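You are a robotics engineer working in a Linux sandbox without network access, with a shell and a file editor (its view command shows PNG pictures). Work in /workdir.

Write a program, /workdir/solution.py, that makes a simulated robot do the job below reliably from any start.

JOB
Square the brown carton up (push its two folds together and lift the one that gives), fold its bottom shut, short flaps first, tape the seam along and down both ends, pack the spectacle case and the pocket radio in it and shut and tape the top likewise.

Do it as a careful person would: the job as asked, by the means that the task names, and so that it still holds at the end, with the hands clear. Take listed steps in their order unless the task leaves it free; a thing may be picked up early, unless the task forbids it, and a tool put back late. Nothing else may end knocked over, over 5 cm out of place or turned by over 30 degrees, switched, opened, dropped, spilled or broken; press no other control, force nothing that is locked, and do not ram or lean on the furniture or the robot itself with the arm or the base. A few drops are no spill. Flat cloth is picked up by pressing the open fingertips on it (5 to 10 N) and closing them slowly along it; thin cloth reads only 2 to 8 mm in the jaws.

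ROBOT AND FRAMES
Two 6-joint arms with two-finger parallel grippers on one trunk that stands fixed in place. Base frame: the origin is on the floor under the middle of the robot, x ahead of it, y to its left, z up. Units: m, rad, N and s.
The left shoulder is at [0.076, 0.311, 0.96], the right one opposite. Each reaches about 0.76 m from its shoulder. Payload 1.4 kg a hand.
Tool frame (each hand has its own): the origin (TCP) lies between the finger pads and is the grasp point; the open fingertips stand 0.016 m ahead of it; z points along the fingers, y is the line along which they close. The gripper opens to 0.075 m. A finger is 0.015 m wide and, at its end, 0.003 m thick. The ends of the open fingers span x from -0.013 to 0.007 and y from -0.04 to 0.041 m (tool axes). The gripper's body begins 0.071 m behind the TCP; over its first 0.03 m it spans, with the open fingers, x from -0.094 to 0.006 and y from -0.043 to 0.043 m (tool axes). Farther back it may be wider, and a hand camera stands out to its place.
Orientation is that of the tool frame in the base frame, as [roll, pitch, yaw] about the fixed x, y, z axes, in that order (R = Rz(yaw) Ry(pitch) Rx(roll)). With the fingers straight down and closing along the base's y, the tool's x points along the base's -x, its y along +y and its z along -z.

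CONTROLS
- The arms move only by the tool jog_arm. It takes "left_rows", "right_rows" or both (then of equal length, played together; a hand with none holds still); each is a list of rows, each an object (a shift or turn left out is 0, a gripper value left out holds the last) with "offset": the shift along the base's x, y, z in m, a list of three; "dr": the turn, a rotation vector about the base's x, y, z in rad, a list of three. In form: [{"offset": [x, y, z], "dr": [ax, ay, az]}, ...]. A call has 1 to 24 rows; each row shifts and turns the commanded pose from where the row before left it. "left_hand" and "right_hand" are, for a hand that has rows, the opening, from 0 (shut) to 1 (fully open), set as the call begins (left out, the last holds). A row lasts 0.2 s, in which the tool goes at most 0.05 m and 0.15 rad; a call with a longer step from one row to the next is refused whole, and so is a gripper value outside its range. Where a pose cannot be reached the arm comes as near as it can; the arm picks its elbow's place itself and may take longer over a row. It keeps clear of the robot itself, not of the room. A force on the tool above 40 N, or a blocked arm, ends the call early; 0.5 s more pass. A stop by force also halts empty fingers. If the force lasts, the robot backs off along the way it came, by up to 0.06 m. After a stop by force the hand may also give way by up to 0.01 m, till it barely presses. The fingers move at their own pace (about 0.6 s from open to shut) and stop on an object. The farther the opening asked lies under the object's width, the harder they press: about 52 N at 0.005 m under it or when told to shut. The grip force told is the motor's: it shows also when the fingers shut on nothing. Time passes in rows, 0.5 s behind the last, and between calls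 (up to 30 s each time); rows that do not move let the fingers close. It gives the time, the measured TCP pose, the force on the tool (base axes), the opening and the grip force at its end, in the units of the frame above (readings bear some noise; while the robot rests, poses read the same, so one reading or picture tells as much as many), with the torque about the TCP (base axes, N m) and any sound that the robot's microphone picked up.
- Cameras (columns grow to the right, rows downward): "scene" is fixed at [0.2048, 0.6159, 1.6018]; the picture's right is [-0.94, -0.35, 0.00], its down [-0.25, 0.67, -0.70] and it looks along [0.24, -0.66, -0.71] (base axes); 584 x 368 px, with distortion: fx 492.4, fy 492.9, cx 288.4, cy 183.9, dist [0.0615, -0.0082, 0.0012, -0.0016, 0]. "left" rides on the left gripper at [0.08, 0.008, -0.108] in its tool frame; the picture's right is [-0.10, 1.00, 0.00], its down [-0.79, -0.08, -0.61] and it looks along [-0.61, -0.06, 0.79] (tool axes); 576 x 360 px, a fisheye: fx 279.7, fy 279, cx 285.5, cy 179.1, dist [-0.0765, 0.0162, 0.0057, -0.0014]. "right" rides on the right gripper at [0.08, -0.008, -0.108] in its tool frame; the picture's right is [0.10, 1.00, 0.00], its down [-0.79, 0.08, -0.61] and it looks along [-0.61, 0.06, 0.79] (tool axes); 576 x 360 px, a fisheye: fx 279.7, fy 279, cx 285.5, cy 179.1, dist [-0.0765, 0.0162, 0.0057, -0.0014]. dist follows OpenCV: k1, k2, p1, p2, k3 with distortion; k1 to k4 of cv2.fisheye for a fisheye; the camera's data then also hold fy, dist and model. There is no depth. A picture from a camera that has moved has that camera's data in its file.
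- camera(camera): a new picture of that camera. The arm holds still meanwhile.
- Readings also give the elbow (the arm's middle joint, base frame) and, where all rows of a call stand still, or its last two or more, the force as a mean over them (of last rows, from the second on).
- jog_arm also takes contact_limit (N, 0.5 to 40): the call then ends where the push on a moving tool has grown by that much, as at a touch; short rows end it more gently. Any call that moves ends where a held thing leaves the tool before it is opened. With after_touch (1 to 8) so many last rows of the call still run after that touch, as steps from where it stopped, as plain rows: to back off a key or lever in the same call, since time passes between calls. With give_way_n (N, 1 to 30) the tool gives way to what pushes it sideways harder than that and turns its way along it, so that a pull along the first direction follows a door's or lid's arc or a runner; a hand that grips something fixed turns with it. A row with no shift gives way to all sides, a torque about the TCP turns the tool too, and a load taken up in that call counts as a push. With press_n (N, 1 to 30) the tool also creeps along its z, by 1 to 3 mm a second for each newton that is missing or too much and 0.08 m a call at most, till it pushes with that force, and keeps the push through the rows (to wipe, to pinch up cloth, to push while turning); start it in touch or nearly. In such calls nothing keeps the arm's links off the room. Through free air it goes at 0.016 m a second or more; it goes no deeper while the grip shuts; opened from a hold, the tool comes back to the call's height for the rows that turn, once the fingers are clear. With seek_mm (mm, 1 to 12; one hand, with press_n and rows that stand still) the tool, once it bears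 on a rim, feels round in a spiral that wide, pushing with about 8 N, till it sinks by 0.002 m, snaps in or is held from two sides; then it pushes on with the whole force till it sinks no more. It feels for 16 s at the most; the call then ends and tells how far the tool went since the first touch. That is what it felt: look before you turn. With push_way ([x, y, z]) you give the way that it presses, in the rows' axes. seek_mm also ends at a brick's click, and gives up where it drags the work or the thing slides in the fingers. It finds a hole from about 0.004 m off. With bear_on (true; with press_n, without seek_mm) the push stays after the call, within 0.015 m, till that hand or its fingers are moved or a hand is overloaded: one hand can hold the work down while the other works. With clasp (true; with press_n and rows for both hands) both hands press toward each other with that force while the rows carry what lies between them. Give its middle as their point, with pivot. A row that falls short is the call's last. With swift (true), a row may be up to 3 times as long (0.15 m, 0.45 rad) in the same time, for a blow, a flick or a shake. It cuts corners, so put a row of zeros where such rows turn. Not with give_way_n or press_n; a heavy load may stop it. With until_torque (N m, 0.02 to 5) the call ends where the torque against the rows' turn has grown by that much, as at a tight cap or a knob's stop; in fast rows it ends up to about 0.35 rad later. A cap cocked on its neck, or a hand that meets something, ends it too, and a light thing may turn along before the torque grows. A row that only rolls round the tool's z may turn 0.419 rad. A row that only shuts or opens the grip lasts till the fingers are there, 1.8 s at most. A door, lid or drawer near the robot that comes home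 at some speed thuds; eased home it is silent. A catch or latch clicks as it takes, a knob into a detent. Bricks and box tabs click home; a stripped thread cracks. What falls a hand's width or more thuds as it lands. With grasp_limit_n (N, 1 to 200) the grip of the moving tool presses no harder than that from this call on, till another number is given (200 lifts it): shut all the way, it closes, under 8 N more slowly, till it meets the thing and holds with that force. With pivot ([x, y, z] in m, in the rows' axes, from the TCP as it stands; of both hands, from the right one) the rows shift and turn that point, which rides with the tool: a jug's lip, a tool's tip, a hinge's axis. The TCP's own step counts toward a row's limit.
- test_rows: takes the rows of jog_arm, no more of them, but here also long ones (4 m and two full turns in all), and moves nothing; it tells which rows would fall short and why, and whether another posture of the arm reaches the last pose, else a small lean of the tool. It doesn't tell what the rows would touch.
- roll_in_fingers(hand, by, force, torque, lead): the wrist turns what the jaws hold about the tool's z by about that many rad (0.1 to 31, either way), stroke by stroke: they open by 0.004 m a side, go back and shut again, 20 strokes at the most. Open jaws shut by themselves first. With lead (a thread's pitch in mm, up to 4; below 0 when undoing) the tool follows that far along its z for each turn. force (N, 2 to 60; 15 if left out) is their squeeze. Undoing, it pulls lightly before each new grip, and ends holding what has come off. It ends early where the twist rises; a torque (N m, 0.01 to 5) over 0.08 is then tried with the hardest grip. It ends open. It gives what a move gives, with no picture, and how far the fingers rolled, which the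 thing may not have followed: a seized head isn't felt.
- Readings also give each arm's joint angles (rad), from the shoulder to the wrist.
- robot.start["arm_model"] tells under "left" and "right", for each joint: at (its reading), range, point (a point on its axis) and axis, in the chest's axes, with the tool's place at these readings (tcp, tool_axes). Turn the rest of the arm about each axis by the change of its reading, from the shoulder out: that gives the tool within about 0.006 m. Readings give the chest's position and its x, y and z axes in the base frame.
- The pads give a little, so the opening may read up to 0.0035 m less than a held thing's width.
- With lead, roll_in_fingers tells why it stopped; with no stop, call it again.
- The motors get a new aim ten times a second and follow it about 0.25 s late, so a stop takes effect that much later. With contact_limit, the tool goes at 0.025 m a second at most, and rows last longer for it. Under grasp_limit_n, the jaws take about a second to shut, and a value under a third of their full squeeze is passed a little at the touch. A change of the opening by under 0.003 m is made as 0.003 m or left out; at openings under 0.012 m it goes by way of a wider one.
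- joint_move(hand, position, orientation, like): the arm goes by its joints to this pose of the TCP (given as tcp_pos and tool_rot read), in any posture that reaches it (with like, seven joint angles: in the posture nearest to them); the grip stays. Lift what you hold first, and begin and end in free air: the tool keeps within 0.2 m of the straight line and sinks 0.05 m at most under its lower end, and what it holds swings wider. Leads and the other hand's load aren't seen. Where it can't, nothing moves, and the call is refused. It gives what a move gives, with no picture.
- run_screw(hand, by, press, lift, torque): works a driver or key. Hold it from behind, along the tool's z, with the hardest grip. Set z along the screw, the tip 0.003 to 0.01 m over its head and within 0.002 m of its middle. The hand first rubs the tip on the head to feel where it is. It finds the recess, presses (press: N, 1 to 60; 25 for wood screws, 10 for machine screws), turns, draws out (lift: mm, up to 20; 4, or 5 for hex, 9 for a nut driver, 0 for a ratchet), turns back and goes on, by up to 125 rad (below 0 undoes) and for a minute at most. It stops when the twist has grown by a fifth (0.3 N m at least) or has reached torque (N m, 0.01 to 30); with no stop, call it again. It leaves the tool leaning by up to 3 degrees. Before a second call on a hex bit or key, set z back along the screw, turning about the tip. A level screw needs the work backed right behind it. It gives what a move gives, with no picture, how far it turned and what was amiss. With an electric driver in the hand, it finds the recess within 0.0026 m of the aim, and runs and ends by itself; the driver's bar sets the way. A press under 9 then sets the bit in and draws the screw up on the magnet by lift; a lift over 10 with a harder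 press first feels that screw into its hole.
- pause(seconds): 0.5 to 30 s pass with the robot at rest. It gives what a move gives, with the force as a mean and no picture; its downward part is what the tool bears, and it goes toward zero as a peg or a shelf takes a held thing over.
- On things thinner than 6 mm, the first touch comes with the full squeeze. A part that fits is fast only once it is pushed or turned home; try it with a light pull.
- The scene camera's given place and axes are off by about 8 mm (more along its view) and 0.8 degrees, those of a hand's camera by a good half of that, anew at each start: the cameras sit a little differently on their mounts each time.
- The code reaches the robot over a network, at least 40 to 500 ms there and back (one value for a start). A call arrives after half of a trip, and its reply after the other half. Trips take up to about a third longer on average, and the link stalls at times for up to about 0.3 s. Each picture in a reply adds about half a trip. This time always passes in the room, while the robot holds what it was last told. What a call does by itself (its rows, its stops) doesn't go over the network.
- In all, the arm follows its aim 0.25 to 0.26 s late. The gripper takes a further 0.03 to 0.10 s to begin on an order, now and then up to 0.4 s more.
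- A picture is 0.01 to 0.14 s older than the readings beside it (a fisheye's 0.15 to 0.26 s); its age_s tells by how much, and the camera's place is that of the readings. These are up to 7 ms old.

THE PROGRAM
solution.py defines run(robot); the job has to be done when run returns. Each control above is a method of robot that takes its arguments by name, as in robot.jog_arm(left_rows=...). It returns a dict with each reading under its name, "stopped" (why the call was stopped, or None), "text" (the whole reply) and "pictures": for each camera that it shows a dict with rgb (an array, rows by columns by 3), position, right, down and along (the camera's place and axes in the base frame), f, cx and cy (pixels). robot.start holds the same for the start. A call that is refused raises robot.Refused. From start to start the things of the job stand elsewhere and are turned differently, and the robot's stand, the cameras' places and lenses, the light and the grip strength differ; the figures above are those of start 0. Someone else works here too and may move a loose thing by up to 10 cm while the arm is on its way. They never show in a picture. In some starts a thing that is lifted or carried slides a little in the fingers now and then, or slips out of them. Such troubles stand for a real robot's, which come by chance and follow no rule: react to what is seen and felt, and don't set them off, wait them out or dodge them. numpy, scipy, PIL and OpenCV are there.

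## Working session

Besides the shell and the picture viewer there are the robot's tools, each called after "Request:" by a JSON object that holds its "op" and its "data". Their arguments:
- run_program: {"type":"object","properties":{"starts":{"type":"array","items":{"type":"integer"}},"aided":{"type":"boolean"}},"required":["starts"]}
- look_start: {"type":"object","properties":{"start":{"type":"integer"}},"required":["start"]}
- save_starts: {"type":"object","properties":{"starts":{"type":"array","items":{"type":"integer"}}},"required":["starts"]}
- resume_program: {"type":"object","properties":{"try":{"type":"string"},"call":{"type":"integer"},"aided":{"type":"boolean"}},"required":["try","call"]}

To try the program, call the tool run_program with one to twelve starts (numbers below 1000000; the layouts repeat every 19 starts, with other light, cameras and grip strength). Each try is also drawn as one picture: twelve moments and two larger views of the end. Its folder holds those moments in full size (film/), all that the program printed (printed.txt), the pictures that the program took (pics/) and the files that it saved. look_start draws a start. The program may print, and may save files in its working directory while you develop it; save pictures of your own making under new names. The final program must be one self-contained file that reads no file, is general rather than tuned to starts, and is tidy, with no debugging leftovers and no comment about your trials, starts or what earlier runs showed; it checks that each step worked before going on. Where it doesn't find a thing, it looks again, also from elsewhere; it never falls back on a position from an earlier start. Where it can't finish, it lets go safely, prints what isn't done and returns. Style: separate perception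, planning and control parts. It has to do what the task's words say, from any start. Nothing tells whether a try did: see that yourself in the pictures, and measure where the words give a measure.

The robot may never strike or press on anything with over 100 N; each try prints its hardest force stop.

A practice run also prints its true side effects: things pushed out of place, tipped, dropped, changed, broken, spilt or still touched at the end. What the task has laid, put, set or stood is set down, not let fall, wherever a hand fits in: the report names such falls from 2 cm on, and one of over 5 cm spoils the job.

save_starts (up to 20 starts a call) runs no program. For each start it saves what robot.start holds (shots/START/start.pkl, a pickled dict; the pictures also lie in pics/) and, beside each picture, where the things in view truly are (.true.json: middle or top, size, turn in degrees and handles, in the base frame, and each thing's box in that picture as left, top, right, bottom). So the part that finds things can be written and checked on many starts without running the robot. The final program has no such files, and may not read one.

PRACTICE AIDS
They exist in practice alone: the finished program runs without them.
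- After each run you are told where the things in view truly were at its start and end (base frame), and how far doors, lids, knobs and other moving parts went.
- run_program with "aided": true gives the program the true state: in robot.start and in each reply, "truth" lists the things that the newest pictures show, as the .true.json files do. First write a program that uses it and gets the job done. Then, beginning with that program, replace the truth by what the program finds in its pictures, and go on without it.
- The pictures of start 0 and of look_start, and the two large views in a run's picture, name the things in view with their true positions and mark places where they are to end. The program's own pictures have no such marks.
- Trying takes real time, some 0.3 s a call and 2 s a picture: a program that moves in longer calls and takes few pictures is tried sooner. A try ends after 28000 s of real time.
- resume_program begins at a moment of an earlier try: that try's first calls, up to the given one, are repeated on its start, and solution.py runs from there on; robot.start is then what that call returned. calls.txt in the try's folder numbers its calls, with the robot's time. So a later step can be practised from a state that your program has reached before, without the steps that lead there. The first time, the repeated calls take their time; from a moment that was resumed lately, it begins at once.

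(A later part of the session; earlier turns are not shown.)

View /workdir/pics/a.png

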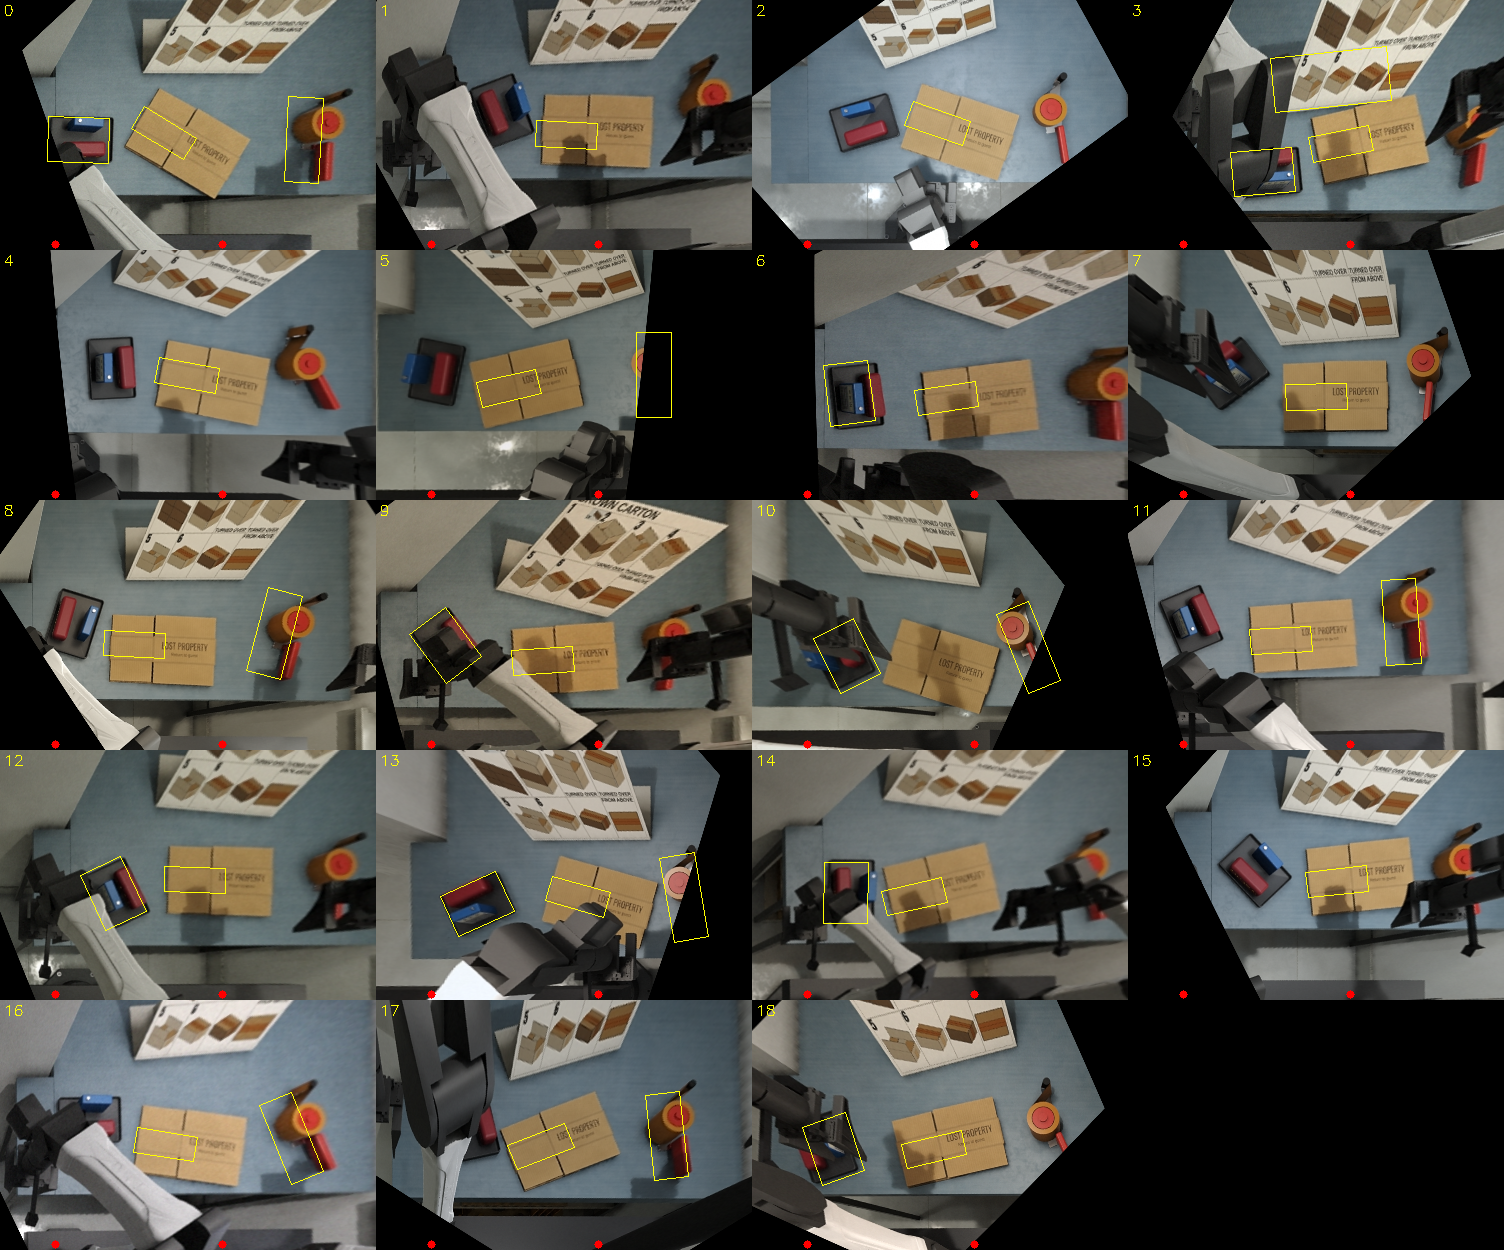

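```bash
cd /workdir; ls dev runs; wc -l dev/*.py
```

```text
dev:
e1.py
e10.py
e11.py
e12.py
e13.py
e14.py
e2.py
e3.py
e4.py
e5.py
e6.py
e7.py
e8.py
e9.py
lay.py
lib0.py
lib1.py
lib2.py
mk.sh
mont.py
plan.py
s1.py
s2.py
s3.py
s4.py
sim.py
simr.py
t0.py

runs:
002_start0
003_start0
004_start11
005_start11
006_start11
007_start8
008_start11
009_start11
010_start11
011_start11
012_start11
013_start11
013_start12
014_start11
014_start8
015_start11
016_start11
017_start11
018_start11
019_start11
020_start11
021_start11
022_start11
023_start11
024_start11
025_start11
026_start11
027_start11
028_start11
029_start11
   26 dev/e1.py
   97 dev/e10.py
   79 dev/e11.py
    5 dev/e12.py
   19 dev/e13.py
   23 dev/e14.py
   20 dev/e2.py
   26 dev/e3.py
   16 dev/e4.py
   47 dev/e5.py
   44 dev/e6.py
    7 dev/e7.py
   70 dev/e8.py
   78 dev/e9.py
   21 dev/lay.py
  207 dev/lib0.py
  220 dev/lib1.py
   27 dev/lib2.py
   11 dev/mont.py
   66 dev/plan.py
   25 dev/s1.py
   25 dev/s2.py
   18 dev/s3.py
   13 dev/s4.py
   18 dev/sim.py
    7 dev/simr.py
    4 dev/t0.py
 1219 total
```

```bash
cd /workdir/dev; cat lib1.py
```

```text
import numpy as np, cv2, pickle, json
from scipy.spatial.transform import Rotation as Rot
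np.set_printoptions(precision=4, suppress=True, linewidth=200)
UP = np.array([0, 0, 1.])
rad = np.radians
def unit(v):
    v = np.asarray(v, float); return v / np.linalg.norm(v)
def rotv(v): return Rot.from_rotvec(np.asarray(v, float)).as_matrix()
def logr(R): return Rot.from_matrix(R).as_rotvec()
def rx(a): c, s = np.cos(a), np.sin(a); return np.array([[1, 0, 0], [0, c, -s], [0, s, c]])
def ry(a): c, s = np.cos(a), np.sin(a); return np.array([[c, 0, s], [0, 1, 0], [-s, 0, c]])
def rz(a): c, s = np.cos(a), np.sin(a); return np.array([[c, -s, 0], [s, c, 0], [0, 0, 1]])
def head(deg): return np.array([np.cos(rad(deg)), np.sin(rad(deg)), 0])
def frame(z, x=None, y=None):
    z = unit(z)
    if x is not None:
        x = unit(np.asarray(x, float) - z * np.dot(z, x)); y = np.cross(z, x)
    else:
        y = unit(np.asarray(y, float) - z * np.dot(z, y)); x = np.cross(y, z)
    return np.column_stack([x, y, z])
def tool(yaw=0, tilt=0, roll=0):
    return rz(rad(yaw)) @ ry(-rad(tilt)) @ rz(rad(roll)) @ np.diag([-1., 1, -1])
def tipped(p, R, d=0.016): return np.asarray(p, float) - d * R[:, 2], R

class Arm:
    """joints: yaw, three pitches, wrist yaw, roll (all zero = upper arm up, rest straight ahead)"""
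    LO = np.array([-2.58, -1.536, -1.536, -1.536, -1.536, -2.06]); HI = np.array([2.58, 2.06, 1.483, 1.536, 1.536, 2.06])
    KP = np.array([80, 80, 80, 10, 10, 10.])
    R0 = np.array([[0, 0, 1], [0, 1, 0], [-1, 0, 0.]]); TCP = np.array([0.044, 0, 0.1663])
    L1, FORE, L3 = 0.264, np.array([0.245, 0, 0.06]), 0.074
    def __init__(s, side): s.base = np.array([0.06, 0.3 * side, 0.96])
    def chain(s, q):
        Z = rz(q[0]); p1 = s.base + Z[:, 0] * 0.02
        p2 = p1 + (Z @ ry(q[1]))[:, 2] * s.L1
        p3 = p2 + Z @ ry(q[1] + q[2]) @ s.FORE
        R4 = Z @ ry(q[1] + q[2] + q[3]); w = p3 + R4[:, 0] * s.L3
        R = R4 @ rz(q[4]) @ rx(q[5]) @ s.R0
        return w + R @ s.TCP, R, np.array([s.base, p1, p2, p3, w, w]), np.array([UP, Z[:, 1], Z[:, 1], Z[:, 1], R4[:, 2], R[:, 2]])
    def ik(s, p, R):
        w = p - R @ s.TCP - s.base; a = np.arctan2(w[1], w[0])
        M = rz(-a) @ R @ s.R0.T
        th = np.arctan2(-M[2, 0], M[0, 0])
        r, z = np.hypot(w[0], w[1]) - 0.02 - s.L3 * np.cos(th), w[2] + s.L3 * np.sin(th)
        L2 = np.hypot(s.FORE[0], s.FORE[2]); d = np.hypot(r, z)
        c = (d * d - s.L1 ** 2 - L2 ** 2) / (2 * s.L1 * L2); e = np.arccos(np.clip(c, -1, 1))
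        q2 = np.arctan2(r, z) - np.arctan2(L2 * np.sin(e), s.L1 + L2 * np.cos(e))
        q3 = e - np.pi / 2 + np.arctan2(s.FORE[2], s.FORE[0])
        q = np.array([a, q2, q3, (th - q2 - q3 + np.pi) % (2 * np.pi) - np.pi, np.arcsin(np.clip(M[1, 0], -1, 1)), np.arctan2(-M[1, 2], M[1, 1])])
        return q, min((q - s.LO).min(), (s.HI - q).min(), (s.L1 + L2 - d) * 10)
    def loaded(s, pose, F, at=(0, 0, 0.016), T=(0, 0, 0)):
        q, _ = s.ik(*pose); p, R, P, A = s.chain(q)
        tau = np.cross(A, p + R @ np.asarray(at) - P) @ np.asarray(F, float) + A @ np.asarray(T, float)
        return s.chain(q + tau / s.KP)[:2]
ARM = {'left': Arm(1), 'right': Arm(-1)}

def project(c, P):
    P = np.atleast_2d(P) - np.asarray(c['position'])
    X = P @ np.column_stack([c['right'], c['down'], c['along']])
    k = c['dist']
    if c['model'] == 'fisheye':
        r = np.hypot(X[:, 0], X[:, 1]) + 1e-12; th = np.arctan2(r, X[:, 2]); t2 = th * th
        d = th * (1 + t2 * (k[0] + t2 * (k[1] + t2 * (k[2] + t2 * k[3])))) / r
        x, y = X[:, 0] * d, X[:, 1] * d
    else:
        a, b = X[:, 0] / X[:, 2], X[:, 1] / X[:, 2]; r2 = a * a + b * b
        d = 1 + r2 * (k[0] + r2 * (k[1] + r2 * k[4]))
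        x = a * d + 2 * k[2] * a * b + k[3] * (r2 + 2 * a * a); y = b * d + k[2] * (r2 + 2 * b * b) + 2 * k[3] * a * b
    return np.column_stack([c['f'] * x + c['cx'], c['fy'] * y + c['cy']])
def rays(c, uv):
    uv = np.atleast_2d(np.asarray(uv, float))
    K = np.array([[c['f'], 0, c['cx']], [0, c['fy'], c['cy']], [0, 0, 1.]])
    if c['model'] == 'fisheye': n = cv2.fisheye.undistortPoints(uv[:, None], K, np.array(c['dist'], float))[:, 0]
    else: n = cv2.undistortPoints(uv[:, None], K, np.array(c['dist'], float))[:, 0]
    d = np.column_stack([n, np.ones(len(n))]) @ np.array([c['right'], c['down'], c['along']])
    return d / np.linalg.norm(d, axis=1)[:, None]
def onplane(c, uv, z):
    d = rays(c, uv); p = np.asarray(c['position'])
    return p + d * ((z - p[2]) / d[:, 2])[:, None]
def topview(c, z, x0, x1, y0, y1, res=0.001):
    xs = np.arange(x1, x0, -res); ys = np.arange(y1, y0, -res)
    X, Y = np.meshgrid(xs, ys, indexing='ij')
    uv = project(c, np.column_stack([X.ravel(), Y.ravel(), np.full(X.size, z)])).astype(np.float32).reshape(*X.shape, 2)
    return cv2.remap(np.ascontiguousarray(c['rgb']), uv[..., 0], uv[..., 1], cv2.INTER_LINEAR)

TABLE = 0.735
HANDS = ('left', 'right')
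def between(a, b, t): return a[0] + (b[0] - a[0]) * t, rotv(logr(b[1] @ a[1].T) * t) @ a[1]
def rows_needed(a, b, step, turn): return max(np.linalg.norm(a[0] - b[0]) / step, np.linalg.norm(logr(a[1] @ b[1].T)) / turn)
class Bot:
    def __init__(s, robot):
        s.r = robot; s.truth = {}; s.last = None; s.note(robot.start)
        if s.last is None: s.note(robot.pause(seconds=0.5))
        s.cmd = {h: s.pose(h) for h in HANDS}
    def note(s, r):
        if 'left_tcp_pos' in r: s.last = r
        for t in r.get('truth', []) or []: s.truth[t['name']] = t
        for k in r:
            if 'sound' in k or 'hear' in k: print('SOUND', k, r[k])
    def pose(s, h): return np.array(s.last[h + '_tcp_pos']), Rot.from_euler('xyz', s.last[h + '_tool_rot']).as_matrix()
    def cam(s, name):
        r = s.r.camera(camera=name); s.note(r); return r['pictures'][name]
    def path(s, left=None, right=None, step=0.04, turn=0.12, **kw):
        T = {h: t for h, t in (('left', left), ('right', right)) if t is not None}
        N = len(next(iter(T.values()))); rows = {h: [] for h in T}; at = {h: s.cmd[h] for h in T}; worst = {h: 9 for h in T}
        for i in range(N):
            n = max(1, int(np.ceil(max(rows_needed(at[h], T[h][i], step, turn) for h in T) - 1e-6)))
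            for h in T:
                p, R = T[h][i]; worst[h] = min(worst[h], ARM[h].ik(p, R)[1])
                rows[h] += [{'offset': ((p - at[h][0]) / n).tolist(), 'dr': (logr(R @ at[h][1].T) / n).tolist()}] * n; at[h] = (p, R)
        if min(worst.values()) < 0.0: print('LOW MARGIN', {k: round(float(v), 2) for k, v in worst.items()})
        N = len(next(iter(rows.values())))
        for i in range(0, N, 24):
            r = s.r.jog_arm(**{h + '_rows': v[i:i + 24] for h, v in rows.items()}, **kw); s.note(r)
            short = [k + ': ' + str(r[k]) for k in r if 'out of reach' in k]
            if r['stopped'] or short:
                print('STOP', str(r['stopped'])[:90], str(short)[-110:])
                for h in T: s.cmd[h] = s.pose(h)
                return False
        s.cmd.update(at); return True
    def go(s, left=None, right=None, **kw):
        return s.path(left=left and [left], right=right and [right], **kw)
    def move(s, left=None, right=None, step=0.04, turn=0.12, **kw):
        T = {h: t for h, t in (('left', left), ('right', right)) if t is not None}; Q = {}; n = 1
        for h, t in T.items():
            q0 = ARM[h].ik(*s.cmd[h])[0]; q1, m = ARM[h].ik(*t); Q[h] = (q0, q1)
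            S = [ARM[h].chain(q0 + (q1 - q0) * t)[:2] for t in np.linspace(0, 1, 11)]
            n = max(n, int(np.ceil(10.3 * max(rows_needed(a, c, step, turn) for a, c in zip(S, S[1:])))))
        return s.path(**{h: [ARM[h].chain(a + (c - a) * t)[:2] for t in np.linspace(0, 1, n + 1)[1:]] for h, (a, c) in Q.items()}, step=step, turn=turn, **kw)
    def grip(s, n=4, **kw):
        return s.path(**{h: [s.cmd[h]] * n for h in HANDS if h + '_hand' in kw}, **kw)
    def show(s, tag='', hands=HANDS):
        for h in hands:
            p, R = s.pose(h)
            print(tag, h, 'p', p, 'err', (1000 * (p - s.cmd[h][0])).round(0), np.degrees(logr(R @ s.cmd[h][1].T)).round(0), 'F', s.last[h + '_force'], 'gap', s.last[h + '_finger_gap'])
    def look(s, h, campos, target, up=(0, 0, -1)):
        sg = 1 if h == 'right' else -1
        Ct = frame([-0.61, 0.06 * sg, 0.79], x=[0.10 * sg, 1, 0])
        R = frame(np.array(target, float) - campos, y=-np.array(up, float)) @ Ct.T
        return np.array(campos) - R @ np.array([0.08, -0.008 * sg, -0.108]), R
def tell(b, tag='', cams=('scene',)):
    seen = {}
    for c in cams:
        r = b.r.camera(camera=c); b.note(r)
        for t in r.get('truth', []): seen[t['name']] = t
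    o = [f"[{tag}] t={b.last['time']:.0f}"]
    c = seen.get('brown carton')
    if c: o.append(f"c={c['centre']} yaw={c['yaw']} tilt={c['tilt']}")
    for n, t in seen.items():
        if 'now' in t: (abs(t['now']) > 1.5 and n.split()[-2:] not in (['right', 'wall'], ['back', 'wall']) or 'wall' in n and 'brown carton left wall' not in seen) and o.append(''.join(w[0] if w != 'back' else 'k' for w in n.split()[2:]) + f"={t['now']:.0f}")
    print(' '.join(o), 'F', b.last['left_force'], b.last['right_force'])
    return seen
def L(pose, F, **k): return ARM['left'].loaded(pose, F, **k)
def Rr(pose, F, **k): return ARM['right'].loaded(pose, F, **k)
def gunframe(s, al):
    al = rad(al); x = np.cos(al) * s - np.sin(al) * UP; z = np.cross(s, UP)
    return np.column_stack([x, np.cross(z, x), z])
def gunpose(roller, s, al, beta=20, gx=-0.075, gz=-0.008):
    G = gunframe(s, al); return roller + G @ np.array([gx - 0.141, 0.032, gz]), G @ tool(0, beta, 180)
def loadpic(f):
    c = json.load(open(f[:-4] + '.json')); c['rgb'] = cv2.imread(f[:-4] + '.png')[..., ::-1].copy(); return c
def hand_spheres(gap):
    S = []
    for z, xs, y, r in ((0.0, (-0.022, 0.003), 0.002, 0.003), (-0.02, (-0.043, -0.02, 0.002), 0.005, 0.005), (-0.04, (-0.065, -0.035, 0.0), 0.009, 0.008), (-0.058, (-0.083, -0.045, -0.007), 0.015, 0.014)):
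        S += [(x, s * (gap / 2 + y), z, r) for x in xs for s in (-1, 1)]
    S += [(x, y, -0.085, 0.016) for x in (-0.08, -0.045, -0.008) for y in (-0.033, 0, 0.033)]
    S += [(-0.044, 0, z, 0.034) for z in (-0.12, -0.15, -0.18)]
    S += [(0.09, 0, -0.118, 0.018), (0.03, 0, -0.12, 0.008), (0.06, 0, -0.12, 0.008)]
    return np.array(S)
def ikv(arm, p, R):
    """batch: returns q, margin, link spheres"""
    W = p - R @ arm.TCP; w = W - arm.base; a = np.arctan2(w[..., 1], w[..., 0]); ca, sa = np.cos(a), np.sin(a)
    T = R @ arm.R0.T; M0 = ca[..., None] * T[..., 0, :] + sa[..., None] * T[..., 1, :]; M1 = ca[..., None] * T[..., 1, :] - sa[..., None] * T[..., 0, :]
    th = np.arctan2(-T[..., 2, 0], M0[..., 0])
    r, z = np.hypot(w[..., 0], w[..., 1]) - 0.02 - arm.L3 * np.cos(th), w[..., 2] + arm.L3 * np.sin(th)
    L2 = np.hypot(arm.FORE[0], arm.FORE[2]); d = np.hypot(r, z)
    e = np.arccos(np.clip((d * d - arm.L1 ** 2 - L2 ** 2) / (2 * arm.L1 * L2), -1, 1))
    q2 = np.arctan2(r, z) - np.arctan2(L2 * np.sin(e), arm.L1 + L2 * np.cos(e)); q3 = e - np.pi / 2 + np.arctan2(arm.FORE[2], arm.FORE[0])
    q = np.stack([a, q2, q3, (th - q2 - q3 + np.pi) % (2 * np.pi) - np.pi, np.arcsin(np.clip(M1[..., 0], -1, 1)), np.arctan2(-M1[..., 2], M1[..., 1])], -1)
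    m = np.minimum(np.minimum(q - arm.LO, arm.HI - q).min(-1), (arm.L1 + L2 - d) * 10)
    def at(r, z): return arm.base + np.stack([(r + 0.02) * ca, (r + 0.02) * sa, z], -1)
    el, wr = at(arm.L1 * np.sin(q2), arm.L1 * np.cos(q2)), at(r, z)
    top = W + 0.055 * np.stack([np.sin(th) * ca, np.sin(th) * sa, np.cos(th)], -1)
    return q, m, np.stack([top, wr, wr * 0.67 + el * 0.33, wr * 0.33 + el * 0.67, el], -2)
LINK_R = np.array([0.036, 0.04, 0.04, 0.045, 0.05])
def body(h, p, R, gap):
    S = hand_spheres(gap); q, m, links = ikv(ARM[h], p, R)
    return m, np.concatenate([p[..., None, :] + np.einsum('...ij,kj->...ki', R, S[:, :3]), links], -2), np.r_[S[:, 3], LINK_R]
def box_dist(P, box):
    c, G, hs = box; d = np.abs((P - c) @ G) - hs
    return np.linalg.norm(np.maximum(d, 0), axis=-1) + np.minimum(d.max(-1), 0)
def clearance(P, rr, boxes):
    d = (P[..., 2] - TABLE - rr).min(-1)
    for bx in boxes: d = np.minimum(d, (box_dist(P, bx) - rr).min(-1))
    return d
HL, HW, HH, FLAP, CARD = 0.11, 0.075, 0.0456, 0.076, 0.0033
def flap_box(c, G, out, ang, sgn=1):
    """flap over the wall whose outward normal is out (carton axes); ang in degrees inward"""
    out = np.asarray(out, float); short = out[0] != 0; along = np.cross(UP, out); a = rad(ang)
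    d = sgn * UP * np.cos(a) - out * np.sin(a); hinge = out * ((HL if short else HW) + CARD / 2) + sgn * UP * (HH - 0.004 * short)
    return c + G @ (hinge + d * FLAP / 2), G @ np.column_stack([along, d, np.cross(along, d)]), np.array([(HW if short else HL) - 0.003, FLAP / 2, CARD / 2])
OUT = {'L': (-1, 0, 0), 'R': (1, 0, 0), 'N': (0, -1, 0), 'F': (0, 1, 0)}
def carton_boxes(c, G, ang):
    B = [(c + G @ (np.array(o) * [HL, HW, 0]), G, np.array([CARD if o[0] else HL, CARD if o[1] else HW, HH])) for o in OUT.values()]
    return B + [flap_box(c, G, OUT[k], ang.get(k, 0)) for k in OUT]
CAND = np.array([tool(y, t, r) for y in range(-180, 180, 15) for t in range(10, 81, 10) for r in range(-180, 180, 30)])
def choose(h, tips, boxes, gap=0, cand=CAND, want=0.02):
    m = np.full(len(cand), 9.); cl = np.full(len(cand), 9.); keep = np.arange(len(cand))
    for P, bx in zip(tips, boxes):
        R = cand[keep]; mm, X, rr = body(h, P - 0.016 * R[:, :, 2], R, gap); m[keep] = np.minimum(m[keep], mm)
        ok = mm > 0.05; keep = keep[ok]
        d = np.min([box_dist(X[ok], x) for x in bx] + [X[ok][..., 2] - TABLE], 0) - rr
        depth = np.r_[0.016 - hand_spheres(gap)[:, 2], np.ones(5)]
        cl[keep] = np.minimum(cl[keep], (d / np.minimum(want, 0.25 * depth)).min(-1))
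    sc = np.minimum(m[keep] / 0.4, cl[keep]); k = keep[np.argmax(sc)]
    print('choose', h, 'margin %.2f clear %.2f' % (m[k], cl[k]), 'z', cand[k][:, 2].round(2), 'x', cand[k][:, 0].round(2))
    return cand[k]
def tube_boxes(A, u, a):
    f = np.cross(UP, u); d = np.cos(rad(a)) * u + np.sin(rad(a)) * UP; G = np.column_stack([u, f, UP]); H = np.column_stack([d, f, np.cross(d, f)]); A = A + CARD * UP
    return [(A + 0.15 * d + 0.11 * u, G, np.array([0.11, 0.122, CARD])), (A + 0.075 * d, H, np.array([0.075, 0.118, CARD])), (A + 0.22 * u + 0.075 * d, H, np.array([0.075, 0.118, CARD]))]
def wall_angle(S): return [180 - t['now'] if 'back' in n else t['now'] for n, t in S.items() if n.endswith('wall')][0]
```

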